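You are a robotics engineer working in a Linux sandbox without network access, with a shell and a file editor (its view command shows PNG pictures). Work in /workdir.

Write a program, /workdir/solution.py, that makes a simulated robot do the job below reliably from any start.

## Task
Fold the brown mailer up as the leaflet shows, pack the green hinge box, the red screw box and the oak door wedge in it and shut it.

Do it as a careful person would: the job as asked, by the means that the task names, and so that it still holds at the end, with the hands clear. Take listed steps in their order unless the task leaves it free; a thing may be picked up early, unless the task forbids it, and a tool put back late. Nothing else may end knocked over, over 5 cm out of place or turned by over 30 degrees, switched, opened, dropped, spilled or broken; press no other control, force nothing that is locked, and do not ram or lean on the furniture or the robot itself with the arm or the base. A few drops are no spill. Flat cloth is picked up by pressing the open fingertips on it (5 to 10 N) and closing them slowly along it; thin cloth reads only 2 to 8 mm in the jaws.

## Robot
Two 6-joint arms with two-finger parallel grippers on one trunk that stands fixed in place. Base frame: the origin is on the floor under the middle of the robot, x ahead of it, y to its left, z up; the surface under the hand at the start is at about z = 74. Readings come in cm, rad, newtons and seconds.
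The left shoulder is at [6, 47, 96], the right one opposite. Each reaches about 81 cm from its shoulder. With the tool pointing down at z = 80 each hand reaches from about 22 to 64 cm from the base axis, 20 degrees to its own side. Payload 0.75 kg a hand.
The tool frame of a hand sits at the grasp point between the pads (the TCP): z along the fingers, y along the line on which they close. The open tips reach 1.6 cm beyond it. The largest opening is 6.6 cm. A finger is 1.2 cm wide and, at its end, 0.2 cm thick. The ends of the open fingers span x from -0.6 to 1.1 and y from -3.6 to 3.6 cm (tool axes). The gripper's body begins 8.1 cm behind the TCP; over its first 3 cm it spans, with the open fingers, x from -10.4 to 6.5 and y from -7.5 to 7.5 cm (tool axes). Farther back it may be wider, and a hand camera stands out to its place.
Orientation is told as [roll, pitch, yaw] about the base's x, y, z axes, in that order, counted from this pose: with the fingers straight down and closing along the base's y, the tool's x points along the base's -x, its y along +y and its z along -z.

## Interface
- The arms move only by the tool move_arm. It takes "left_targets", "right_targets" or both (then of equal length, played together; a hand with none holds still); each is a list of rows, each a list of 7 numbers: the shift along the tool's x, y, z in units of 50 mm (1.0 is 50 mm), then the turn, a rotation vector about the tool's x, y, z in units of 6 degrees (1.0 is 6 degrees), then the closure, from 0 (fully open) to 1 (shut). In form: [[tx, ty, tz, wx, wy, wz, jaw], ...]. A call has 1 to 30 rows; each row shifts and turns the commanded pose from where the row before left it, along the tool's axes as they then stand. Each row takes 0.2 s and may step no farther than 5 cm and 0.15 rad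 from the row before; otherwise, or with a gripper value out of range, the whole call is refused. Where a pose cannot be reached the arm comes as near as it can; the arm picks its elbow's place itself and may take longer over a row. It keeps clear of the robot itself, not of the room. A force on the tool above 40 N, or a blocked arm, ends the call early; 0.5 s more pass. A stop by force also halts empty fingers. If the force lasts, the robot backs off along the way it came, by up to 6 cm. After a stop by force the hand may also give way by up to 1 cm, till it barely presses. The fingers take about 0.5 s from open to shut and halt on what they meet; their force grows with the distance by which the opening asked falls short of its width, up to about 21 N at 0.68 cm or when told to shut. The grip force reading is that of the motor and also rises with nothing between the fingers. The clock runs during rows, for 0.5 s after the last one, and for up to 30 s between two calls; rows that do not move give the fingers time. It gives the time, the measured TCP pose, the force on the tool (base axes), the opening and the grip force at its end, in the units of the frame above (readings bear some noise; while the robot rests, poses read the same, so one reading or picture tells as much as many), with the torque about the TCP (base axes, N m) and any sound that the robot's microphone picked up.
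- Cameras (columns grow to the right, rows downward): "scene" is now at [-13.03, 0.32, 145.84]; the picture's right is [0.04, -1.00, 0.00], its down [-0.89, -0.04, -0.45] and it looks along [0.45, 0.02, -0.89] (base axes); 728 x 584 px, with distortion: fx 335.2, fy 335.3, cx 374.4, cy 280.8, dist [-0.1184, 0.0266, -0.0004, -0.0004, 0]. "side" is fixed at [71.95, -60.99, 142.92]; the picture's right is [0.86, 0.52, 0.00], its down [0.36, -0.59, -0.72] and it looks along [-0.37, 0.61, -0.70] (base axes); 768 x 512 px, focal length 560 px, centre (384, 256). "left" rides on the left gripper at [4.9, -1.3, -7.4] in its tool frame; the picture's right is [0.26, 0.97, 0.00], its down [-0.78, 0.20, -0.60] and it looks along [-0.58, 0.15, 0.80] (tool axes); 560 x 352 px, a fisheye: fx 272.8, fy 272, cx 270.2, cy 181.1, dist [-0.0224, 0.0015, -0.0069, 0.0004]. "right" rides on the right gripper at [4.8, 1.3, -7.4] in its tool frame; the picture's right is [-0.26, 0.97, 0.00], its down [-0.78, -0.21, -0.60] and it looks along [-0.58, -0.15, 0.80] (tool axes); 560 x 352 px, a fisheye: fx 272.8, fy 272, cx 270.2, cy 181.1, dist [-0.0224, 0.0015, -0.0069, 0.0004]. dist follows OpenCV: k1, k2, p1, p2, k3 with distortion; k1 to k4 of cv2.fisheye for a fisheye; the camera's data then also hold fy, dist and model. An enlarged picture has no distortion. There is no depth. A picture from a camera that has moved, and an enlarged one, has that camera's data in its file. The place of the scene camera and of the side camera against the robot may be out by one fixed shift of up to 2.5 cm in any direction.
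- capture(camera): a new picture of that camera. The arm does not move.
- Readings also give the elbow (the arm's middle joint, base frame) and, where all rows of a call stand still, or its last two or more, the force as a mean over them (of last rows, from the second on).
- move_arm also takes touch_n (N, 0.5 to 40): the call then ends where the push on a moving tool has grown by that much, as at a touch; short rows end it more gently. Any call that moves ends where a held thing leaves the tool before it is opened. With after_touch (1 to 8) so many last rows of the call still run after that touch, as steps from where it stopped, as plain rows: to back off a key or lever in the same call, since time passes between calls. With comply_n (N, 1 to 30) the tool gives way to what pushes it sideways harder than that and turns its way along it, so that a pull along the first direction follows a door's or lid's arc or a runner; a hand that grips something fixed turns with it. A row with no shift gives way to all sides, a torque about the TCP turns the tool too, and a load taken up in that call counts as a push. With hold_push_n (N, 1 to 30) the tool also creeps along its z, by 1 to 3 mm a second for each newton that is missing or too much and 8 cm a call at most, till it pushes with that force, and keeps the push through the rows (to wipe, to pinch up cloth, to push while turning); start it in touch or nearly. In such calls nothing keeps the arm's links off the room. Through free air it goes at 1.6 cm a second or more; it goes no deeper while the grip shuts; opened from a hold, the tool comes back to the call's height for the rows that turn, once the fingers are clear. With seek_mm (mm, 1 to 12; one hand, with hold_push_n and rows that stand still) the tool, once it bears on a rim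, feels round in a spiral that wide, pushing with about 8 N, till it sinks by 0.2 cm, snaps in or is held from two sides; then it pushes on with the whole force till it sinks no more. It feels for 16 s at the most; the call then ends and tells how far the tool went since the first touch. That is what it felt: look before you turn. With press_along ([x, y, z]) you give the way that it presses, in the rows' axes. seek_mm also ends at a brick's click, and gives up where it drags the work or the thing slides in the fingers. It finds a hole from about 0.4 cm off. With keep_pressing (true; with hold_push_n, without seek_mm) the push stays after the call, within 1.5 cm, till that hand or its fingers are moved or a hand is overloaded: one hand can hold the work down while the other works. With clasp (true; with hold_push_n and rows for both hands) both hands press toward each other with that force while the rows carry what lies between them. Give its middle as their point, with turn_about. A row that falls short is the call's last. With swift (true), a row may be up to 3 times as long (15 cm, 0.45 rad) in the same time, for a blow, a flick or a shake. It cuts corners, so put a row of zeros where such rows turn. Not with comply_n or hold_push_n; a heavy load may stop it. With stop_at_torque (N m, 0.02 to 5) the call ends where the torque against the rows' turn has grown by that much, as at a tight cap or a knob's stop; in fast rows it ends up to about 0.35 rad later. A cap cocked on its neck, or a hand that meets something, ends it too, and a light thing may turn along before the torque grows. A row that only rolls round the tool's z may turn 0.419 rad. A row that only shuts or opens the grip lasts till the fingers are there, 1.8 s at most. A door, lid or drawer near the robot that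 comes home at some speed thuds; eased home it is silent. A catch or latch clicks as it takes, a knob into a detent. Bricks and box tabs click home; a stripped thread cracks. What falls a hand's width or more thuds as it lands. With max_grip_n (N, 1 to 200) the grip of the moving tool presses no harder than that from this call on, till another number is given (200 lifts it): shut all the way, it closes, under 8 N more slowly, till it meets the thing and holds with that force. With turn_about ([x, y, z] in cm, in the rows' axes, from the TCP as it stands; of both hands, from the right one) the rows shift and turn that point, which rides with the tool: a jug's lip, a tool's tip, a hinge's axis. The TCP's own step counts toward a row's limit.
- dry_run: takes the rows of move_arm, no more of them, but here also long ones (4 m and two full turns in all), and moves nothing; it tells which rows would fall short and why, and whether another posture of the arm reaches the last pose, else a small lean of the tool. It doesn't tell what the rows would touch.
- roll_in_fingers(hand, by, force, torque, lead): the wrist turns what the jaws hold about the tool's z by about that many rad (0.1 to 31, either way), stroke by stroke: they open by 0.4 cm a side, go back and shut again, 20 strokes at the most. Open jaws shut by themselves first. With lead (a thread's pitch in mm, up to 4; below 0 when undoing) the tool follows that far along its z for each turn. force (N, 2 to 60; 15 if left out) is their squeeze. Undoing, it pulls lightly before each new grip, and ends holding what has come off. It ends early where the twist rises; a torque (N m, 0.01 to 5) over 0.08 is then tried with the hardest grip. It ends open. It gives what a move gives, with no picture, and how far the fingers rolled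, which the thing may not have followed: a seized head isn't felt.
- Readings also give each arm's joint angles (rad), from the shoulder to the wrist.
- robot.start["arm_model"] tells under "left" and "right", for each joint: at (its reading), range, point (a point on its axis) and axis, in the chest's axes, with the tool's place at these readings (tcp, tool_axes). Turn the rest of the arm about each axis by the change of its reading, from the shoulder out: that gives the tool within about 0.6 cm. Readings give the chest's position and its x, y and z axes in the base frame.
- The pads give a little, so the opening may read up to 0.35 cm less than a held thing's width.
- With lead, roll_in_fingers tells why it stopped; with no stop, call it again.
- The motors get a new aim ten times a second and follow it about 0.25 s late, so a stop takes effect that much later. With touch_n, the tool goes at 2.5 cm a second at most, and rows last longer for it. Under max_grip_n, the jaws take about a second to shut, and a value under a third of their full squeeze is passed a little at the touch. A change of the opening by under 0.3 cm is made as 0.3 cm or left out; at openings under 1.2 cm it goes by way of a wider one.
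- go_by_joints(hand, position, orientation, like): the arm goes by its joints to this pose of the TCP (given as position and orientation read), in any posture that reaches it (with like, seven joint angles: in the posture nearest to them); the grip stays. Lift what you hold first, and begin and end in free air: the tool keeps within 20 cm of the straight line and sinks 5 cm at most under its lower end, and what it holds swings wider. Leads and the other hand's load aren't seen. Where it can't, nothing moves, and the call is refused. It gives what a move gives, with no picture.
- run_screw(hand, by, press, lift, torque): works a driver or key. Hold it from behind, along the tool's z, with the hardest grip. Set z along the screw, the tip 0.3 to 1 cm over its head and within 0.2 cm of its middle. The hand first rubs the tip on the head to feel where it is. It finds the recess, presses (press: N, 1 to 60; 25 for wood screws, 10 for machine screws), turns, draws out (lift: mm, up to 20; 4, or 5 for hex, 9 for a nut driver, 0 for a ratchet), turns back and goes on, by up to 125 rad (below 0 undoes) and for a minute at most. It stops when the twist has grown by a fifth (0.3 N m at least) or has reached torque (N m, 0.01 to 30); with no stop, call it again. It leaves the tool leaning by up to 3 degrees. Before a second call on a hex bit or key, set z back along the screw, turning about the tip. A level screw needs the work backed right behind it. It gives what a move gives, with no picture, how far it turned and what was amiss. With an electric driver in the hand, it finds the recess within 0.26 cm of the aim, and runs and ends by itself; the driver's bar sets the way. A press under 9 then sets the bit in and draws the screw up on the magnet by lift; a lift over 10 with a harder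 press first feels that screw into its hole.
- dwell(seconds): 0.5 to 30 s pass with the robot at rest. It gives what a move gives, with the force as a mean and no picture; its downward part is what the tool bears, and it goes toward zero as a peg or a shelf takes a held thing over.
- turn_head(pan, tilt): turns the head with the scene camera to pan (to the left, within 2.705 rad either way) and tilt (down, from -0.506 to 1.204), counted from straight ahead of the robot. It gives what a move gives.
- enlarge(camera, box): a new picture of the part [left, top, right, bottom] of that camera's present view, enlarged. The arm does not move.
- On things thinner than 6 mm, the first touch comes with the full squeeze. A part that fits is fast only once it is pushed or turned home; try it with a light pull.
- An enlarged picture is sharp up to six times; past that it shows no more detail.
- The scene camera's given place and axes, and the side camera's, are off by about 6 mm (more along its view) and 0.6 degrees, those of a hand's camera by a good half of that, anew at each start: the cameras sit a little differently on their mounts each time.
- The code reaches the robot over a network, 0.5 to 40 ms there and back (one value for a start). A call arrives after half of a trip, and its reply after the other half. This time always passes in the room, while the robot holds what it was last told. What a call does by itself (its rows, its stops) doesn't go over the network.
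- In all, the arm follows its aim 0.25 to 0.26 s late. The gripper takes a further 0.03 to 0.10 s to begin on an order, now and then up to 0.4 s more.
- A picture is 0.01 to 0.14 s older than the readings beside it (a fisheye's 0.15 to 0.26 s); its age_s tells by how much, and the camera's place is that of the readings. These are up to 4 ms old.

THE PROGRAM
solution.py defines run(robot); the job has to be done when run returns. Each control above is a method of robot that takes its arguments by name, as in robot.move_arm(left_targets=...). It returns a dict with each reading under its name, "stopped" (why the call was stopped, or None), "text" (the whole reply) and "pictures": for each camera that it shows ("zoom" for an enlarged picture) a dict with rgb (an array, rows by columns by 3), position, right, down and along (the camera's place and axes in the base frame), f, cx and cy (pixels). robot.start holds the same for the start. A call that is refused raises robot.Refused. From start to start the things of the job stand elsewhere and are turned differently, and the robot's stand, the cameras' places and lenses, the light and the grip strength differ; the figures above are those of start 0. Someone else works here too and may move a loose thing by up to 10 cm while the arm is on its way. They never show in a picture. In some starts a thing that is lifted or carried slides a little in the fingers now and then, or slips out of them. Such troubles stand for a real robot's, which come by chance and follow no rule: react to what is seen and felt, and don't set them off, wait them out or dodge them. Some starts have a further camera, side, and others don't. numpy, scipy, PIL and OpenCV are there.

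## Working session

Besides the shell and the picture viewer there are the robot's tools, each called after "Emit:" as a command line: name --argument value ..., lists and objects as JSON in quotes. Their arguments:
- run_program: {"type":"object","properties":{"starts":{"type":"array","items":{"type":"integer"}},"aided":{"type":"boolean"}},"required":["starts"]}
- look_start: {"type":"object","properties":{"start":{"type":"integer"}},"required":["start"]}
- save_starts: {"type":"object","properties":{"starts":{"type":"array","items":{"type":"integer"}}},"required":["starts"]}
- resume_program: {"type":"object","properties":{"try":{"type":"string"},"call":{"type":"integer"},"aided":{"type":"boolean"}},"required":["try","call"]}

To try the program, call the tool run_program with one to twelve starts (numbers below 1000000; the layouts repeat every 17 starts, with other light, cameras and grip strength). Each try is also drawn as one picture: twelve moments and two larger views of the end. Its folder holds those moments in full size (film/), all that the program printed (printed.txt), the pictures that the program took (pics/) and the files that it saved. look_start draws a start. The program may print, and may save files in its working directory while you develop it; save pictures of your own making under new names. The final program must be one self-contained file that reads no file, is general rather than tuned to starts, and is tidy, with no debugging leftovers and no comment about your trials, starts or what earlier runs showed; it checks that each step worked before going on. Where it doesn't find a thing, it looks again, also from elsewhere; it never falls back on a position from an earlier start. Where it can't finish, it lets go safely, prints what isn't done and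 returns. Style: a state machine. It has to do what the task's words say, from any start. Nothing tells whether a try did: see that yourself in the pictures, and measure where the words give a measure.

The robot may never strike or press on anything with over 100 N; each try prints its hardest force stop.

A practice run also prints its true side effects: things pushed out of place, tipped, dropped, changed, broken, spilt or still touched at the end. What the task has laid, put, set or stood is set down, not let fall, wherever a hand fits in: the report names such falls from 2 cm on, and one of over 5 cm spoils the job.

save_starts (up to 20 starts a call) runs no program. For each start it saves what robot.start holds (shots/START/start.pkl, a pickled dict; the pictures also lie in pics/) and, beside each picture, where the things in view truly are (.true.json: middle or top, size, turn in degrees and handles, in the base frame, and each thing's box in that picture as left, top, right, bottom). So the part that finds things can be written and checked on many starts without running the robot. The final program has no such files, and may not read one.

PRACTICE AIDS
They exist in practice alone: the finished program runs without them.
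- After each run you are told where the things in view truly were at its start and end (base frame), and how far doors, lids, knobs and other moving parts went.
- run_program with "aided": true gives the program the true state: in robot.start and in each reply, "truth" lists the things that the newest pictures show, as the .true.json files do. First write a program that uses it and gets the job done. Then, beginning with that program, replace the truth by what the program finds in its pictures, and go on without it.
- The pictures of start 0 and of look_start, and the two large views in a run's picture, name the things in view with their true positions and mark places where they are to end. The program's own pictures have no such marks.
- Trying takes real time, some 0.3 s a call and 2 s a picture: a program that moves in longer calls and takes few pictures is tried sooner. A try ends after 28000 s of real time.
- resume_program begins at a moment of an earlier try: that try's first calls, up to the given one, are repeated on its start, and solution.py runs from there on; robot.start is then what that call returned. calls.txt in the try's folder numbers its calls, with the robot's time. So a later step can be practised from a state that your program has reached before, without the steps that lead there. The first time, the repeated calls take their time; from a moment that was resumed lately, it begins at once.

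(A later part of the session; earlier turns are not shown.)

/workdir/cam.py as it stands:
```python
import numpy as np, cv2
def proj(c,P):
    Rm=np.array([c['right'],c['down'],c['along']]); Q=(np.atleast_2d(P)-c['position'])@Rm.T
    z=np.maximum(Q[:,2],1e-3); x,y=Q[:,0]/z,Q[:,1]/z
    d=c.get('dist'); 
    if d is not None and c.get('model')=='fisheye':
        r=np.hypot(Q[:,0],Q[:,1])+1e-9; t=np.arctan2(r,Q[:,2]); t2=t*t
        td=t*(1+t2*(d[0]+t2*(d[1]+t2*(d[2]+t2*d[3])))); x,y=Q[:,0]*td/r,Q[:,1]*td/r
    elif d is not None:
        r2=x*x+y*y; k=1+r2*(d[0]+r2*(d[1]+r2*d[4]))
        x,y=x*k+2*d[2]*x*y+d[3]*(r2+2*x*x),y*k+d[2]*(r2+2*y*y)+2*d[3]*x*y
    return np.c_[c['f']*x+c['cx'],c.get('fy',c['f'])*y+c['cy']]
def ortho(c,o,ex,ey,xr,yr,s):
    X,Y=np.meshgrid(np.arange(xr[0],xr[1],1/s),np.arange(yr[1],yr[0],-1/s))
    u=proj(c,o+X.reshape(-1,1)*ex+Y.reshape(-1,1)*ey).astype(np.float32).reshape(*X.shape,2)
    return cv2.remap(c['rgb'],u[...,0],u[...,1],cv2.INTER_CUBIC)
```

```bash
cd /workdir; cat src/p3_room.py harness.py ex_ear.py ex_side.py srch.py
```

```text
# --------------------------------------------------------------------------
# Keeping clear
# --------------------------------------------------------------------------

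DECK_X, DECK_Z = 17.5, 83.0   # front edge and top of the robot's own deck
LEAFLET_LEAN = 30
MARGIN = 1.8


def block(xs, ys, zs):
    """Points all through a box, no more than about 2.5 cm apart."""
    grids = np.meshgrid(*(np.linspace(a, b, int((b - a) / 2.6) + 2) for a, b in (xs, ys, zs)))
    return np.stack(grids, -1).reshape(-1, 3)


def finger_points():
    back = np.linspace(0, 8.6, 6)
    spans = np.interp(back, [0, 6.8, 8.6], [-0.5, -2.7, -2]), np.interp(back, [0, 5.1, 6.6, 8.6], [0.6, 1.6, 2.8, 1.8])
    faces = np.interp(back, [0, 8.1], [0, 0.65]), np.interp(back, [0, 5, 7.1], [0.15, 2.3, 2.55])
    return np.vstack([np.c_[x, y, TIP - back] for x in spans for y in faces])


FINGER = finger_points()
GRIPPER = {hand: np.vstack([block((-1.8, 1.8), (-7.5, 7.5), (-9.8, -7)),
                            block((3.8, 6.1), (1.3 * s - 1.2, 1.3 * s + 1.2), (-8.7, -6.7)),
                            block((-10.4, -6), (-2.1, 2.1), (-13.7, -9.2)),
                            block((-6, -3.5), (-1.2, 1.2), (-13, -10.5)),
                            block((-2.5, 2.5), (-2.5, 2.5), (-22, -11))]) for hand, s in SIGN.items()}
FOREARM = block((-1.2, 1.2), (-1.2, 1.2), (-1.2, 1.2)) * 2


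def arm_points(arm, q, gap):
    """Points on the fingers, the gripper and the forearm."""
    p, R, _, joints = arm.chain(q)
    finger = FINGER + [0, gap / 2, 0]
    tool = np.vstack([finger, finger * [1, -1, 1], GRIPPER[arm.name]]) @ R.T + p
    return np.vstack([tool, *(FOREARM + spot for spot in np.linspace(joints[2], joints[4], 8))]) + arm.shift


def panel_distance(points, outline):
    """The least distance of points from a panel, both as in the flat blank."""
    low, high = outline.min(0) - 3, outline.max(0) + 3
    points = points[((points > low) & (points < high)).all(1)]
    polygon = outline[:, :2].astype(np.float32)
    return min((np.hypot(min(0, cv2.pointPolygonTest(polygon, (x, y), True)), z - CARD / 2)
                for x, y, z in points.tolist()), default=3)


class Room:
    """What the arms have to keep clear of, and ways round it."""

    def __init__(self, body):
        self.body = body
        self.mailer = None
        self.leaflet_x = 60.0
        self.floor = TABLE_Z + 1.0

    def clearance(self, points, panels, other):
        ahead, above = points[:, 0] - DECK_X, points[:, 2] - DECK_Z
        gaps = [np.where((ahead > 0) & (above > 0), np.hypot(ahead, above), np.maximum(ahead, above)).min(),
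                points[:, 2].min() - self.floor,
                ((self.leaflet_x - points[:, 0]) * cos(LEAFLET_LEAN) + (points[:, 2] - TABLE_Z) * sin(LEAFLET_LEAN)).min(),
                other.query(points, distance_upper_bound=6)[0].min() - 1]
        gaps += [panel_distance((points - shift) @ turn, outline) for turn, shift, outline in panels]
        return np.minimum(gaps, MARGIN)

    def route(self, hand, goal, other_posture):
        """Postures that lead a hand to a way point through free air, or None."""
        arm, other = self.body.arms[hand], self.body.arms[OTHER[hand]]
        other = cKDTree(arm_points(other, other_posture, other.gap))
        panels = [(turn, shift, PANELS[name].outline) for name, (turn, shift) in self.mailer.frames().items()
                  if turn[2, 2] < 0.99 or abs(shift[2] - TABLE_Z) > 0.5] if self.mailer else []
        gap = max(arm.gap, goal.gap)

        def room_at(q):
            return self.clearance(arm_points(arm, q, gap), panels, other)

        nodes = [arm.q, arm.posture(goal), arm.posture(parked(hand))]
        if nodes[1] is None:
            raise Trouble(f"the {hand} arm has no posture for the next step")
        outward = vec(0, -SIGN[hand], 0)
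        for q in nodes[:2]:
            p, R = arm.pose(q)
            for shift in (-7 * R[:, 2], vec(0, 0, 7), vec(0, 0, 7) + 8 * outward, vec(0, 0, 4) + 16 * outward,
                          vec(-4, 0, 14), vec(-4, 0, 14) + 14 * outward):
                nodes.append(arm.solve(Way(p + shift, R, gap, NO_PUSH), q))
        nodes = [q for q in nodes if q is not None]
        rooms = [room_at(q) for q in nodes]
        tips = [arm.pose(q)[0] for q in nodes]

        def length(i, j):
            return np.linalg.norm(tips[i] - tips[j]) + 14 * np.abs(nodes[i] - nodes[j]).max()

        def free(i, j):
            least = np.minimum(rooms[i] if i < 2 else MARGIN, rooms[j] if j < 2 else MARGIN)
            least = least - np.clip(least / 4, 0.02, 0.3)
            return all((room_at(q) >= least).all()
                       for q in np.linspace(nodes[j], nodes[i], int(length(i, j) / 2) + 2)[:-1])

        queue, reached = [(0, [0])], set()
        while queue:
            cost, path = heapq.heappop(queue)
            if path[-1] in reached or len(path) > 1 and not free(*path[-2:]):
                continue
            if path[-1] == 1:
                return [nodes[k] for k in path[1:]]
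            reached.add(path[-1])
            for k in set(range(len(nodes))) - reached:
                heapq.heappush(queue, (cost + length(path[-1], k) + 3, path + [k]))
        return None

    def travel(self, goals):
        """Bring hands to way points through free air: together where that is safe, else in turn."""
        arms = self.body.arms
        for order in (list(goals), list(goals)[::-1]):
            postures, routes = {hand: arms[hand].q for hand in HANDS}, {}
            for hand in order:
                routes[hand] = self.route(hand, goals[hand], postures[OTHER[hand]])
                if routes[hand] is None:
                    break
                postures[hand] = routes[hand][-1]
            else:
                paths = {hand: arms[hand].swing(routes[hand], goals[hand].gap) for hand in order}
                for turn in [order] if self.apart(paths) else [[hand] for hand in order]:
                    self.body.play({hand: paths[hand] for hand in turn})
                return
        raise Trouble(f"no free way for the {' and '.join(goals)} hand")

    def apart(self, paths):
        """Whether two paths can be played at the same time."""
        for k in range(max(map(len, paths.values())) if len(paths) > 1 else 0):
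            left, right = (arm_points(self.body.arms[hand], *paths[hand][min(k, len(paths[hand]) - 1)][:2])
                           for hand in HANDS)
            if cKDTree(left).query(right)[0].min() < 3:
                return False
        return True


def parked(hand, gap=FULL_GAP):
    return Way(vec(33, -36 * SIGN[hand], 93), aim(0, 90), gap, NO_PUSH)
"""Development harness: loads src/p*.py into one namespace, counts calls, checkpoints, dry runs."""
import glob,pickle,sys,types,os,copy
import numpy as np
S=types.ModuleType('S'); sys.modules['S']=S
for f in sorted(glob.glob('/workdir/src/p*.py')): exec(compile(open(f).read(),f,'exec'),S.__dict__)
globals().update({k:v for k,v in S.__dict__.items() if not k.startswith('__')})
np.set_printoptions(precision=2,suppress=True,linewidth=200)
OFF6={'left':np.radians([1.52,1.15,-1.28,-4.35,0.06,1.9]),'right':np.radians([0.51,-1.16,1.42,0.95,-3.31,1.96])}
SH={'left ':'l','right ':'r','outer wall':'O','inner wall':'I','wall top':'T','front ear':'FE','back ear':'BE','lid wing':'W','front wall':'F','back wall':'B','tuck flap':'TK'}
def short(n):
    for a,c in SH.items(): n=n.replace(a,c)
    return n
class Spy:
    """Wraps the robot: counts calls, keeps the truth."""
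    def __init__(s,robot,n=0):
        s.r=robot; s.start=robot.start; s.n=n; s.truth={}; s.Refused=getattr(robot,'Refused',Exception); s.log=[]; s.upd(robot.start)
    def upd(s,r):
        s.last=r
        if 't' in r: s.t=r['t']
        for t in r.get('truth') or []: s.truth[t['name'].replace('brown mailer ','')]=t
        s.seen={t['name'].replace('brown mailer ','') for t in r.get('truth') or []}
    def __getattr__(s,k):
        f=getattr(s.r,k)
        def g(**kw):
            r=f(**kw); s.n+=1; s.upd(r)
            for key in r:
                if 'sound' in key or 'hear' in key or 'reach' in key: print('   *',s.n,key,r[key])
            if r.get('stopped'): print('   *',s.n,r['stopped'][:90])
            return r
        return g
    def mailer(s):
        m=s.truth['brown mailer']; b=s.truth.get('back wall')
        yaw=m['yaw']
        ax=[t['axis'] for k,t in s.truth.items() if k in s.seen and k in('back wall','lid','tuck flap')]
        if ax: yaw=np.degrees(np.arctan2(ax[0][1],ax[0][0]))
        return Mailer(m['centre'][0],m['centre'][1],yaw,{k:t['now'] for k,t in s.truth.items() if 'now' in t})
    def ang(s):
        a=' '.join(f"{short(k)}{'=' if k in s.seen else '~'}{t['now']:.0f}" for k,t in sorted(s.truth.items(),key=lambda x:short(x[0])) if 'now' in t and abs(t['now'])>1.5)
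        m=s.truth.get('brown mailer')
        return a+(f" |{m['centre']} {m['yaw']:.0f} t{m['tilt']}" if m else '')
# ---- clearance model
def boxpts(x,y,z,n=3):
    return np.array([(a,b,c) for a in np.linspace(*x,n) for b in np.linspace(*y,n if y[1]-y[0]<8 else 9) for c in np.linspace(*z,n)])
def grip_pts(hand,gap):
    out={}; f=[]
    zs=np.linspace(1.6,-7,13)
    for z in zs:
        xl=np.interp(-z,[-1.6,5.2,7],[-0.5,-2.7,-2]); xh=np.interp(-z,[-1.6,3.5,5,7],[0.5,1.55,2.75,1.8])
        yo=np.interp(-z,[-1.6,3.4,5.5],[0.15,2.3,2.55]); yi=np.interp(-z,[-1.6,6.5],[0,0.65])
        f+=[(x,s*(y+gap/2),z) for x in (xl,xh) for y in (yi,yo) for s in (1,-1)]
    f=np.array(f); out['tip']=f[f[:,2]>0]; out['finger']=f[f[:,2]<=0]
    out['rail']=boxpts((-1.8,1.8),(-7.5,7.5),(-9.8,-7))
    s=SIGN[hand]; out['cube']=boxpts((3.8,6.1),(1.3*s-1.2,1.3*s+1.2),(-8.7,-6.7))
    out['d405']=np.vstack([boxpts((-10.4,-6),(-2.1,2.1),(-13.7,-9.2)),boxpts((-6,-2),(-1.5,1.5),(-13,-10.5))])
    out['motor']=np.vstack([boxpts((-2.2,2.2),(-3,3),(-15,-9.8)),boxpts((-2.5,2.5),(-2.8,2.8),(-22,-15))])
    return out
def arm_pts(arm,q,gap):
    p,R,Jm,P=arm.chain(q); out={k:v@R.T+p for k,v in grip_pts(arm.name,gap).items()}
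    ring=boxpts((-2.2,2.2),(-2.2,2.2),(-2.2,2.2),2)
    out['forearm']=np.vstack([ring+P[2]+(P[4]-P[2])*t for t in np.linspace(0,1,10)])
    return out
def poly_dist(P,turn,shift,outline):
    L=(P-shift)@turn; c=outline[:,:2].astype(np.float32)
    a=c[None]; b=np.roll(c,-1,0)[None]; x=L[:,None,:2]; d=b-a
    t=np.clip(((x-a)*d).sum(2)/(d*d).sum(2),0,1); e=np.linalg.norm(x-a-t[...,None]*d,axis=2).min(1)
    cr=((a[...,1]>x[...,1])!=(b[...,1]>x[...,1]))&(x[...,0]<d[...,0]*(x[...,1]-a[...,1])/(d[...,1]+1e-12)+a[...,0])
    e[cr.sum(1)%2==1]=0
    return np.hypot(e,L[:,2]-0.15)-0.15
def clear(arms,qs,gaps,M=None,foot=62,ignore=()):
    from scipy.spatial import cKDTree
    res={}; pts={h:arm_pts(arms[h],qs[h],gaps[h]) for h in qs}
    for h in pts:
        for k,P in pts[h].items():
            n=h[0]+'.'+k
            if k not in('tip','finger'): res[n,'table']=P[:,2].min()-74
            dx,dz=P[:,0]-17.5,P[:,2]-83
            res[n,'deck']=np.where((dx>0)&(dz>0),np.hypot(dx,dz),np.maximum(dx,dz)).min()
            res[n,'leaflet']=np.maximum((foot-P[:,0])*cos(30)+(P[:,2]-74)*sin(30),P[:,1]-14).min()
            if M is not None:
                for name,(t,s) in M.frames().items():
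                    if k in('tip',) or any(i in name for i in ignore): continue
                    if abs(t[2,2])>0.999 and abs(s[2]-74)<0.05: continue
                    res[n,short(name)]=poly_dist(P,t,s,PANELS[name].outline).min()
    if len(pts)==2:
        T=cKDTree(np.vstack(list(pts['right'].values())))
        for k,P in pts['left'].items(): res['l.'+k,'right arm']=T.query(P)[0].min()-0.5
    return res
def report(res,lim=1.2):
    return ' '.join(f'{a}/{b}={v:.1f}' for (a,b),v in sorted(res.items(),key=lambda x:x[1]) if v<lim)
def start_of(n): return pickle.load(open(f'/workdir/shots/{n}/start.pkl','rb'))
def arms_of(n=6): s=start_of(n); return {h:Arm(h,s) for h in HANDS}
def probe(M,ways,lim=1.2,foot=62,ignore=(),arms=arms_of(),tag=''):
    qs={h:arms[h].posture(w) for h,w in ways.items()}
    if any(q is None for q in qs.values()): print(tag,'NO POSTURE',qs); return
    print(tag,*[f'{h[0]}{q}' for h,q in qs.items()],report(clear(arms,qs,{h:w.gap for h,w in ways.items()},M,foot,ignore),lim))
# ---- experiments
from cam import proj as _proj
class Exp:
    """Scratch experiment context with checkpoints."""
    def __init__(s,robot,ck=None,sn=6):
        s.sn=sn
        if ck is None:
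            s.spy=Spy(robot); s.b=Body(s.spy)
            for h in HANDS: s.b.arms[h].__dict__.update(pickle.load(open('/workdir/cal6.pkl','rb'))[h]); s.b.arms[h].restart()
        else:
            d=pickle.load(open(glob.glob(f'/workdir/runs/{ck[0]:03d}_*/ck_{ck[1]}.pkl')[0],'rb'))
            s.spy=Spy(robot,d['n']); s.spy.truth={**d['truth'],**s.spy.truth}; s.b=Body.__new__(Body); s.b.robot=s.spy; s.b.arms=d['arms']
            s.spy.t=d['t']
            for a in s.b.arms.values(): a.__dict__.setdefault('give',a.chain(a.q)[2][:3].T@a.push/100/JOINT_STIFFNESS)
            assert abs(robot.start.get('t',d['t'])-d['t'])<0.3,(robot.start['t'],d['t'],d['n'])
        s.cams=start_of(sn)['pictures']
    def ck(s,name):
        pickle.dump(dict(n=s.spy.n,t=s.spy.t,truth=s.spy.truth,arms=s.b.arms),open(f'ck_{name}.pkl','wb')); print('CK',name,s.spy.n)
    def view(s,cam,at,half=100):
        c=s.cams[cam]; u=_proj(c,np.array(at,float))[0]; H,W=c['rgb'].shape[:2]; hy=half*H/W
        u=np.clip(u,[half,hy],[W-half,H-hy]); s.b.picture(cam,[u[0]-half,u[1]-hy,u[0]+half,u[1]+hy])
    def look(s,cam='scene'):
        s.b.picture(cam); return s.spy.mailer()
    def rep(s,tag,M=None,h=None,finger=None):
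        x=''
        if h: a=s.b.arms[h]; x=f'{M.tip(a,finger)} F{a.force@M.axes} w{a.width:.1f}'
        print(tag,x,s.spy.ang())
    def park(s,*hands):
        s.b.swing({h:[Way(vec(33,-SIGN[h]*36,93),aim(0,90),FULL_GAP,NO_PUSH)] for h in hands or HANDS})

    def land(s,M,spots):
        """spots: hand -> (tip, axes, gap, finger). Returns the stall heights."""
        b=s.b; z={}
        def way(h,dz): t,A,g,f=spots[h]; return M.way(h,vec(*t)+[0,0,dz],A,g,f)
        b.move({h:[way(h,1.2)] for h in spots},step=1.5)
        for d in (0.1,0.5,0.9,1.3):
            todo=[h for h in spots if h not in z]
            if not todo: break
            b.move({h:[way(h,-d)] for h in todo},step=0.5)
            for h in todo:
                got=M.tip(b.arms[h],spots[h][3])[2]
                if got-(spots[h][0][2]-d)>0.35: z[h]=got; print('  land',h,spots[h][0],'err %.2f'%(got-spots[h][0][2]),'d',d,'F',b.arms[h].force)
        return z
    def hold(s,M,h,tip,A,gap,F=12):
        z=s.land(M,{h:(tip,A,gap,None)})[h]
        s.b.move({h:[M.way(h,(tip[0],tip[1],z),A,gap,push=(0,0,-F))]})

    def drag(s,M,G,F=7,tip=(9,2,0.3)):
        b=s.b; A=aim(180,80); up=vec(0,0,6); tip=vec(*tip)
        b.swing({h:[M.way(h,tip+up,A)] for h in HANDS})
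        z=s.land(M,{h:(tip,A,0,None) for h in HANDS})
        b.move({h:[M.way(h,(*tip[:2],z[h]),A,push=(0,0,-F))] for h in HANDS})
        b.move({h:[G.way(h,(*tip[:2],z[h]),A,push=(0,0,-F))] for h in HANDS},step=1,turn_step=0.05)
        b.move({h:[G.way(h,tip+up,A)] for h in HANDS})
    def flip(s,h,M,spot,hold,lift):
        pass
def table(rows,step=5):
    rows=np.array(rows,float); ts=np.r_[np.arange(rows[0,0],rows[-1,0],step),rows[-1,0]]
    return np.array([np.interp(ts,rows[:,0],c) for c in rows.T]).T
_play=Body.play
def _checked(s,paths,**kw):
    n=max(len(p) for p in paths.values()); worst={}
    for k in sorted(set(range(0,n,2))|{n-1}):
        qs={h:paths[h][min(k,len(paths[h])-1)][0] if h in paths else s.arms[h].q for h in HANDS}
        gs={h:paths[h][min(k,len(paths[h])-1)][1] if h in paths else s.arms[h].gap for h in HANDS}
        for key,v in clear(s.arms,qs,gs,None,FOOT[0]).items(): worst[key]=min(worst.get(key,9),v)
    r=report(worst,0.5)
    if r: print('   ! call',getattr(s.robot,'n',0)+1,r)
    return _play(s,paths,**kw)
FOOT=[62]
Body.play=_checked
def _go(s,goals):
    import time; t=time.process_time()
    room=Room(s.b); room.mailer=s.spy.mailer(); room.leaflet_x=FOOT[0]; room.travel(goals)
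    t=time.process_time()-t
    if t>3: print('   travel cpu %.1f'%t)
Exp.go=_go
Exp.park=lambda s,*hands: s.go({h:parked(h) for h in hands or HANDS})
def _mailer(s):
    m=s.truth['brown mailer']; yaw=m['yaw']
    ys=[np.degrees(np.arctan2(t['axis'][1],t['axis'][0])) for k,t in s.truth.items() if k in s.seen and k in('back wall','lid','tuck flap')]
    pv={k:np.array(t['pivot']) for k,t in s.truth.items() if k in s.seen and k.endswith('outer wall')}
    if len(pv)==2: d=pv['right outer wall']-pv['left outer wall']; ys.append(np.degrees(np.arctan2(d[1],d[0])))
    yaw+=np.clip(np.mean([wrap(y-yaw) for y in ys]+[0]),-0.5,0.5)
    return Mailer(m['centre'][0],m['centre'][1],yaw,{k:t['now'] for k,t in s.truth.items() if 'now' in t})
Spy.mailer=_mailer
from harness import *
EAS={1:aim(180,33),-1:aim(184,38)}
def earway(M,h,s,phi,wall,outer,r=3.3,hh=1.5,F=0):
    w=vec(0,s*cos(wall),sin(wall)); n=vec(0,-s*sin(wall),cos(wall)); X=vec(1,0,0)
    d=cos(phi)*X+sin(phi)*n; t=-sin(phi)*X+cos(phi)*n
    tip=vec(EAR_X,s*FLOOR_Y,0.15)+hh*w+r*d-0.25*t; tip[2]=1.6
    g=np.clip(outer-s*tip[1],0,6.5)
    return M.way(h,tip,EAS[s],g,(0,-s,0),push=F*t*[1,1,0])
def ear_ways(M,h,s,wall):
    f=(0,-s,0); EA=EAS[s]
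    pre=[M.way(h,(16.5,s*8.4,2.0),EA,0.9,f),M.way(h,(12.6,s*8.4,1.6),EA,0.9,f)]
    T=table([(0,wall,9.3,0),(45,wall,9.3,1),(100,wall,9.2,2),(125,wall+4,7.4,1.5),(150,88,5.85,0)],10)
    go=[earway(M,h,s,t,w,o,F=F) for t,w,o,F in T]
    back=[M.way(h,(x,s*5.85,1.6),EA,g,(0,s,0)) for x,g in ((6.5,2.6),(7.2,3.3),(9,3.5),(12,3.5),(16.5,3.5))]
    return pre,go,back
if __name__=='__main__':
    from srch import score
    for s,nm in ((-1,'front'),(1,'back')):
        for k,phi,wall in ((0,0,79),(1,0,79),(6,45,79),(12,100,79),(15,130,83),(17,150,88)):
            M=Mailer(38,0,-90,{'front wall':84,'back wall':79,'lid':-10,nm+' wall':wall,f'right {nm} ear':phi})
            a,b,c=ear_ways(M,RIGHT,s,79); print(nm,phi,score(M,{RIGHT:(a+b)[k],LEFT:M.way(LEFT,(2,-1.2,0.3),aim(180,74),2.5)})[1])
from harness import *
OUT=(1,0,0)
def dirx(a): return vec(cos(a),0,sin(a))
def strip(beta,delta,a,off=0.2):
    p=vec(FLOOR_X,0,0.15)+6.31*dirx(beta)+0.68*dirx(beta+delta/2)
    return p+a*dirx(beta+delta)-off*dirx(beta+delta+90)
def SA(p,lean=0): return aim(180,p,90)@about_y(lean)
def both(f): return {h:f(h) for h in HANDS}
def curl(e,M,F=8,top=55):
    b=e.b; A=SA(78); r=6.0; H=16.4
    e.go(both(lambda h:M.way(h,(23.7,0,3),A,6.5,OUT))); M=e.look()
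    z=e.land(M,both(lambda h:((23.7,0,0),A,6.5,OUT)))
    def ways(ts,fs,down=0): return {h:[M.way(h,(H+r*cos(t),0,z[h]+r*sin(t)),A,6.5,OUT,-vec(cos(t),0,sin(t))*f-[0,0,down]) for t,f in zip(ts,fs)] for h in HANDS}
    b.move(ways([0],[F/2],2),step=0.4); b.move(ways([0],[F]),step=0.4)
    ts=np.r_[3,np.arange(7,top+1,6)]
    b.move(ways(ts,[F]*len(ts)),step=0.7); e.look(); e.rep(ts[-1],M,RIGHT,OUT)
    b.robot.dwell(seconds=2); e.look(); e.rep(ts[-1],M,RIGHT,OUT)
    w=ways([top-10,top-20,top-30],[F*.6,F*.3,0])
    b.move({h:w[h]+[M.way(h,(25,0,3),A,6.5,OUT)] for h in HANDS},step=1); M=e.look(); e.rep('off')
    return M
LOW=(1,0,-1); UP=(-1,0,1)
RAISE=table([(0,14,4.8,0),(12,20,4.0,1),(30,28,3.2,1.5),(60,42,3,2),(90,55,3,3)],6)
def raise_ways(M,h,finger=LOW,T=RAISE,lean=-8):
    return [M.way(h,strip(be,de,a),SA(35,lean*min(1,be/60)),6.5,finger,F*dirx(be+de+90)) for be,de,a,F in T]
def roll_ways(M,h,lean=-8,be=90):
    out=[]
    for de,F,less in table([(55,3,0),(90,6,0.1),(135,8,0.3),(170,8,0.4),(180,5,0.5)],6):
        U=strip(be,de,3,0.15); Lo=vec(FLOOR_X+0.15,0,3.45); d=U-Lo; p=np.degrees(np.arctan2(-d[0],d[2])); A=SA(p,lean)
        out.append(M.way(h,(U+Lo)/2,A,np.linalg.norm(d)-less,None,F*SA(p)[:,2]))
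    return out
if __name__=='__main__':
    from srch import score
    f={'front wall':84,'back wall':82,'lid':-10}|{f'{h} {n} ear':88 for h in HANDS for n in('front','back')}
    M=Mailer(40,0,-90,f)
    for lean in (-8,-4):
      print(lean,SA(90,lean)[:,2])
      for k in (0,8,15): print(score(M,both(lambda h:raise_ways(M,h,lean=lean)[k]))[1])
      for k in (0,6,12,17,21): print(score(M,both(lambda h:roll_ways(M,h,lean)[k]),ignore=('ear',))[1])
def curl1(e,h,F=7,top=61,pitch=74,Y=-0.7,dwell=3):
    b=e.b; o=OTHER[h]; A=SA(pitch); r=6.0; H=16.4; M=e.spy.mailer()
    HA=aim(180,74); ht=(2,-1.7,0.3); g=1.8
    e.go({h:M.way(h,(23.7,Y,3),A,6.5,OUT),o:M.way(o,(2,-1.7,9),HA,g)}); M=M0=e.look()
    z=e.land(M,{h:((23.7,Y,0),A,6.5,OUT),o:(ht,HA,g,None)})
    def hold(f): return M0.way(o,(*ht[:2],z[o]),HA,g,push=(-0.4*f,0,-16))
    b.move({o:[hold(0)]}); M=e.look()
    def ways(ts,fs,down=0): return {o:[hold(f*cos(t)) for t,f in zip(ts,fs)],h:[M.way(h,(H+r*cos(t),Y,z[h]+r*sin(t)),A,6.5,OUT,-dirx(t)*f+dirx(t+90)*t/30-[0,0,down]) for t,f in zip(ts,fs)]}
    b.move(ways([0,0],[F/2,F],3),step=0.4); e.rep('edge',M,h,OUT)
    ts=np.r_[3,np.arange(7,top+1,6)]
    b.move(ways(ts,[F]*len(ts)),step=0.7); e.look(); e.rep(ts[-1],M,h,OUT)
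    b.robot.dwell(seconds=dwell); e.look(); e.rep(ts[-1],M,h,OUT)
    w=ways([top-10,top-20,top-30],[F*.6,F*.3,0])
    b.move({h:w[h]+[M.way(h,(25,Y,3),A,6.5,OUT)],o:w[o]},step=1)
    b.move({o:[M0.way(o,(*ht[:2],z[o]),HA,g),M0.way(o,(2,-1.7,9),HA,g)]}); M=e.look(); e.rep('off')
    return M
HA=aim(180,74); HT=(2,-1.7,0.3); HG=1.8
def stroke(e,h,M,z0,hold,F=7,top=49,pitch=74,Y=-0.7,dwell=3):
    b=e.b; o=OTHER[h]; A=SA(pitch); r=5.75; H=16.4
    def way(t,fx,fz): return M.way(h,(H+r*cos(t),Y,z0+r*sin(t)),A,6.5,OUT,(-fx,0,fz))
    seat=[(5,-2),(6,0),(6,0),(6,0),(4,-4),(4,-5),(F,-3)]
    b.move({h:[way(0,*s) for s in seat],o:[hold(s[0]) for s in seat]},step=0.4); e.rep('edge',M,h,OUT)
    ts=np.r_[1.5,4,np.arange(7,top+1,6)]
    b.move({h:[way(t,F,-F*sin(t)/cos(t)*0.8+min(t/15,1.5)) for t in ts]},step=0.7)
    b.robot.dwell(seconds=dwell); e.look(); e.rep(ts[-1],M,h,OUT)
    b.move({h:[way(top-10,F*.6,0),way(top-20,F*.3,0),way(top-30,0,0),M.way(h,(24.5,Y,2.5),A,6.5,OUT)],o:[hold(0)]},step=1)
UPT=table([(0,18,4.8,0),(5,35,4,1),(15,45,3.3,1.5),(35,50,3,2),(70,55,3,2.5)],5)
def side_up(e,h):
    b=e.b; o=OTHER[h]; M=e.spy.mailer(); Y=-0.7; A=SA(74)
    e.go({h:M.way(h,(23.5,Y,3),A,6.5,OUT),o:M.way(o,(2,-1.7,9),HA,HG)}); M=M0=e.look()
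    z=e.land(M,{h:((23.3,Y,0),A,6.5,OUT),o:(HT,HA,HG,None)})
    def hold(f): return M0.way(o,(*HT[:2],z[o]),HA,HG,push=(-0.4*f,0,-16))
    b.move({o:[hold(0)]}); M=e.look()
    stroke(e,h,M,z[h],hold); M=e.look(); e.rep('off')
    if M.folds[h+' wall top']+M.folds[h+' inner wall']<8: raise Trouble('flat')
    A=SA(48); b.move({h:[M.way(h,(24,0,1.2),A,6.5,LOW),M.way(h,(23,0,z[h]+0.25),A,6.5,LOW),M.way(h,(21.6,0,z[h]+0.25),A,6.5,LOW)]},step=1); e.rep('under',M,h,LOW)
    W=[M.way(h,strip(be,de,a),SA(np.interp(be,[35,70],[48,35])),np.interp(be,[35,70],[6.5,4.5]),LOW,F*dirx(be+de+90)) for be,de,a,F in UPT]
    for k in range(0,len(W),4):
        b.move({h:W[k:k+4]},step=0.8); e.look(); e.rep(UPT[k:k+4][-1,:2],M,h,LOW)
    b.robot.dwell(seconds=6); e.view('scene',M.origin+[0,0,5],130)
    b.move({h:W[:3:-2]+[M.way(h,(22,0,4),A,6.5,LOW),M.way(h,(26,0,5),A,6.5,LOW)]},step=1.2)
    b.move({o:[M0.way(o,(*HT[:2],z[o]),HA,HG),M0.way(o,(2,-1.7,9),HA,HG)]}); M=e.look(); e.rep('off')
ROLL=table([ # step, beta, delta, a, free, fx, fz, less
 (0,34,15,1.5,3,0,0,0),(4,60,22,1.5,3,2,-0.5,0),(8,88,40,1.5,2,4,-3,0),(11,88,65,1.4,1.2,2,-6,0),(14,86,95,1.4,0.8,0,-8,0),(18,86,130,1.5,0.4,0,-9,0.1),(21,87,155,1.8,0,0,-9,0.3),(24,90,180,2.6,0,0,-9,0.4)],1)
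def roll2(M,h,lean=-8):
    out=[]
    for k,be,de,a,free,fx,fz,less in ROLL:
        U=strip(be,de,a,0.15); Lo=vec(FLOOR_X,0,0.15)+(6.31-a)*dirx(be)-(0.15+free)*dirx(be+90); d=U-Lo; p=np.degrees(np.arctan2(-d[0],d[2]))
        p=max(p,35); g=np.linalg.norm(d)
        out.append(M.way(h,U+less/2*vec(sin(p),0,-cos(p)),SA(p,lean*min(1,k/8)),g-less,UP,(-fx,0,fz)))
    return out
from harness import *
ARMS=arms_of()
def score(M,ways,ignore=(),skip=(),foot=62):
    qs={h:ARMS[h].posture(w) for h,w in ways.items()}
    if any(q is None for q in qs.values()): return -9,'no posture'
    res=clear(ARMS,qs,{h:w.gap for h,w in ways.items()},M,foot,ignore)
    res={k:v for k,v in res.items() if not any(s in f'{k[0]}/{k[1]}' for s in skip)}
    for h,q in qs.items():
        res[h[0]+'.q4','']=(q[4]-0.3)*6; res[h[0]+'.q3','']=(2.95-abs(q[3]))*4; res[h[0]+'.q5','']=(2.95-abs(q[5]))*4; res[h[0]+'.q2','']=(q[2]-0.55)*4
    return min(res.values()),report(res,1.5)
def search(f,grid,n=6,tag=''):
    import itertools
    out=sorted(((*f(*g),g) for g in itertools.product(*grid)),key=lambda x:-x[0])
    print(tag)
    for s,r,g in out[:n]: print('  ',g,'%.1f'%s,r)
```

```bash
cd /workdir; cat runs/042_start6/solution.py; cat runs/042_start6/printed.txt; ls runs/042_start6/pics | tail; cat shots/6/pics/*scene.true.json | head -c 5000
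```

```text
import sys; sys.path.insert(0,'/workdir')
from ex_side import *
def run(robot):
    e=Exp(robot,(40,'sides')); b=e.b; L,R=LEFT,RIGHT; M=Mailer(40.9,1.1,-95.7)
    W=both(lambda h:roll2(M,h))
    for a,c in ((0,9),(9,12),(12,15),(15,19),(19,22),(22,25)):
        b.move({h:W[h][a:c] for h in HANDS},step=0.8,turn_step=0.06); e.look(); e.rep(ROLL[c-1,1:3],M,R,UP)
        if c==15: b.robot.dwell(seconds=4); e.rep('dwelt'); e.view('scene',M.origin+[0,0,5],70)
    b.move({h:[W[h][-1]._replace(gap=0)]*3 for h in HANDS}); e.view('scene',M.origin+[0,0,5],70); e.rep('squeeze',M,R,UP)
    b.robot.dwell(seconds=4); e.rep('dwelt',M,R,UP); e.ck('squeezed')
    b.move({h:[W[h][-1]._replace(gap=3,push=NO_PUSH)]*3 for h in HANDS}); e.view('scene',M.origin+[0,0,5],70); e.rep('open',M,R,UP)
[88. 40.] [8.52 0.06 8.35] F[ 3.07  0.41 -4.  ] w4.7 B~78 F~84 TK~-4 lBE=93 lFE=97 lI=26 lO=91 lT=8 lW=16 lid~-10 rBE=93 rFE=97 rI=22 rO=91 rT=8 |[40.7, 1.1, 74.1] -96 t0
[88. 65.] [8.17 0.16 7.79] F[ 3.92 -3.03  7.3 ] w4.1 B~78 F~84 TK~-4 lBE=98 lFE=106 lI=36 lO=92 lT=15 lW=16 lid~-10 rBE=97 rFE=104 rI=32 rO=92 rT=19 |[40.7, 1.1, 74.1] -96 t0
[86. 95.] [8.2  0.06 6.68] F[ 1.73 -0.23  8.5 ] w3.5 B~78 F~84 TK~-4 lBE=92 lFE=90 lI=39 lO=90 lT=34 lW=16 lid~-10 rBE=94 rFE=88 rI=32 rO=84 rT=69 |[40.7, 1.1, 74.1] -96 t0
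dwelt  B~78 F~84 TK~-4 lBE=92 lFE=90 lI=38 lO=90 lT=35 lW=16 lid~-10 rBE=94 rFE=88 rI=31 rO=84 rT=70 |[40.7, 1.1, 74.1] -96 t0
[ 86. 130.] [7.58 0.17 6.59] F[ 0.53 -2.26 14.7 ] w2.6 B~78 F~84 TK~-4 lBE=98 lFE=90 lI=48 lO=90 lT=67 lW~16 lid~-10 rBE=107 rFE=90 rI=31 rO=90 rT=69 |[40.8, 1.1, 74.1] -96 t0
[ 87. 155.] [7.54 0.18 6.38] F[ 4.4  -5.79 20.4 ] w1.7 B~78 F~84 TK~-4 lBE=89 lFE=89 lI=93 lO=89 lT=66 lW~16 lid~-10 rBE=107 rFE=112 rI=63 rO=92 rT=53 |[40.8, 1.1, 74.1] -96 t0
   * 240 stopped in row 5 (right hand): the held thing left the tool; the commanded pose is now the
[ 90. 180.] [8.66 0.22 4.  ] F[ 0.52  0.86 12.8 ] w0.8 B~78 F~84 TK~-4 lBE=90 lFE=90 lI=115 lO=90 lT=63 lW~16 lid~-10 rBE=90 rFE=90 rI=121 rO=90 rT=58 |[40.7, 1.1, 74.1] -96 t0
squeeze [8.76 0.18 3.94] F[-1.12  1.19 13.9 ] w0.8 B~78 F~84 TK~-4 lBE=90 lFE=90 lI=118 lO=90 lT=61 lW~16 lid~-10 rBE=90 rFE=90 rI=120 rO=90 rT=60 |[40.7, 1.1, 74.1] -96 t0
dwelt [8.76 0.18 3.94] F[-1.12  1.19 13.9 ] w0.8 B~78 F~84 TK~-4 lBE=90 lFE=90 lI=118 lO=90 lT=61 lW~16 lid~-10 rBE=90 rFE=90 rI=120 rO=90 rT=60 |[40.7, 1.1, 74.1] -96 t0
CK squeezed 245
open [ 7.7  -0.08  3.56] F[-2.38  0.67 -1.9 ] w3.0 B~78 F=83 TK~-4 lBE=89 lFE=89 lI=106 lO=89 lT=55 lW~16 lid~-10 rBE=89 rFE=89 rI=105 rO=89 rT=57 |[40.8, 1.0, 74.4] -97 t3
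285_scene.json
285_scene.png
287_scene.json
287_scene.png
290_scene.json
290_scene.png
292_zoom.json
292_zoom.png
295_zoom.json
295_zoom.png
{"time_s": 0.0, "things": [{"name": "brown mailer", "centre": [32.4, -5.9, 74.1], "size": [19.1, 11.3, 0.3], "yaw": -98.0, "tilt": 0, "foot_top_z": [74.0, 74.3], "box": [337, 273, 418, 315]}, {"name": "green hinge box", "centre": [24.9, 40.8, 74.9], "size": [8.2, 4.2, 1.8], "yaw": -17.0, "tilt": 0, "foot_top_z": [74.0, 75.8], "box": [164, 320, 198, 353]}, {"name": "brown mailer inside", "top": [32.8, -5.9, 74.3], "size": [14.7, 8.6], "yaw": -98.0}, {"name": "red screw box", "centre": [28.6, -34.8, 74.9], "size": [5.8, 3.6, 1.8], "yaw": -167.0, "tilt": 0, "foot_top_z": [74.0, 75.8], "box": [484, 281, 510, 308]}, {"name": "oak door wedge", "centre": [42.0, -30.8, 74.9], "size": [8.6, 3.0, 1.9], "yaw": 155.0, "tilt": 0, "foot_top_z": [74.0, 75.9], "box": [459, 241, 476, 268]}, {"name": "brown mailer right back ear", "centre": [39.4, -18.7, 74.1], "handles": [[38.7, -20.6, 74.1]], "moves": "turns", "axis": [-0.99, 0.13, 0.0], "pivot": [39.9, -16.2, 74.1], "now": 0.0, "shut_open": [90.0, 0.0], "box": [414, 256, 436, 275]}, {"name": "brown mailer right lid wing", "centre": [48.3, -18.9, 74.1], "handles": [[49.1, -21.3, 74.1]], "moves": "turns", "axis": [-0.99, 0.13, 0.0], "pivot": [48.4, -16.6, 74.1], "now": 0.0, "shut_open": [90.0, 0.0], "box": [410, 226, 430, 255]}, {"name": "brown mailer right wall top", "centre": [30.2, -22.0, 74.1], "moves": "turns", "axis": [-0.99, 0.13, 0.0], "pivot": [30.2, -21.6, 74.1], "now": 0.0, "shut_open": [90.0, 0.0], "box": [442, 277, 447, 315]}, {"name": "brown mailer left outer wall", "centre": [34.1, 6.7, 74.1], "moves": "turns", "axis": [0.99, -0.13, 0.0], "pivot": [33.7, 3.6, 74.1], "now": -0.0, "shut_open":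 [90.0, 0.0], "box": [310, 272, 341, 315]}, {"name": "brown mailer right inner wall", "centre": [29.7, -25.4, 74.1], "handles": [[29.4, -27.7, 74.1]], "moves": "turns", "axis": [-0.99, 0.13, 0.0], "pivot": [30.2, -22.3, 74.1], "now": 0.0, "shut_open": [90.0, 0.0], "box": [444, 277, 474, 315]}, {"name": "brown mailer left wall top", "centre": [34.6, 10.2, 74.1], "moves": "turns", "axis": [0.99, -0.13, 0.0], "pivot": [34.5, 9.9, 74.1], "now": 0.0, "shut_open": [90.0, 0.0], "box": [307, 274, 316, 312]}, {"name": "brown mailer right outer wall", "centre": [30.7, -18.5, 74.1], "moves": "turns", "axis": [-0.99, 0.13, 0.0], "pivot": [31.1, -15.4, 74.1], "now": -0.0, "shut_open": [90.0, 0.0], "box": [417, 275, 446, 316]}, {"name": "brown mailer left inner wall", "centre": [35.0, 13.6, 74.1], "handles": [[35.3, 15.9, 74.1]], "moves": "turns", "axis": [0.99, -0.13, 0.0], "pivot": [34.6, 10.5, 74.1], "now": 0.0, "shut_open": [90.0, 0.0], "box": [282, 274, 313, 312]}, {"name": "brown mailer left back ear", "centre": [42.6, 4.6, 74.1], "handles": [[42.4, 6.6, 74.1]], "moves": "turns", "axis": [0.99, -0.13, 0.0], "pivot": [42.4, 2.1, 74.1], "now": 0.0, "shut_open": [90.0, 0.0], "box": [321, 255, 344, 273]}, {"name": "brown mailer left front ear", "centre": [25.4, 6.9, 74.1], "handles": [[26.0, 8.8, 74.1]], "moves": "turns", "axis": [0.99, -0.13, 0.0], "pivot": [24.8, 4.5, 74.1], "now": -0.0, "shut_open": [90.0, 0.0], "box": [314, 313, 338, 338]}, {"name": "brown mailer back wall", "centre": [41.1, -7.1, 74.1], "moves": "turns", "axis": [-0.13, -0.99, 0.0], "pivot": [38.0, -6.6, 74.1], "now": -0.0, "shut_open": [90.0, 0.0], "box": [342, 254, 415, 275]}]}
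```

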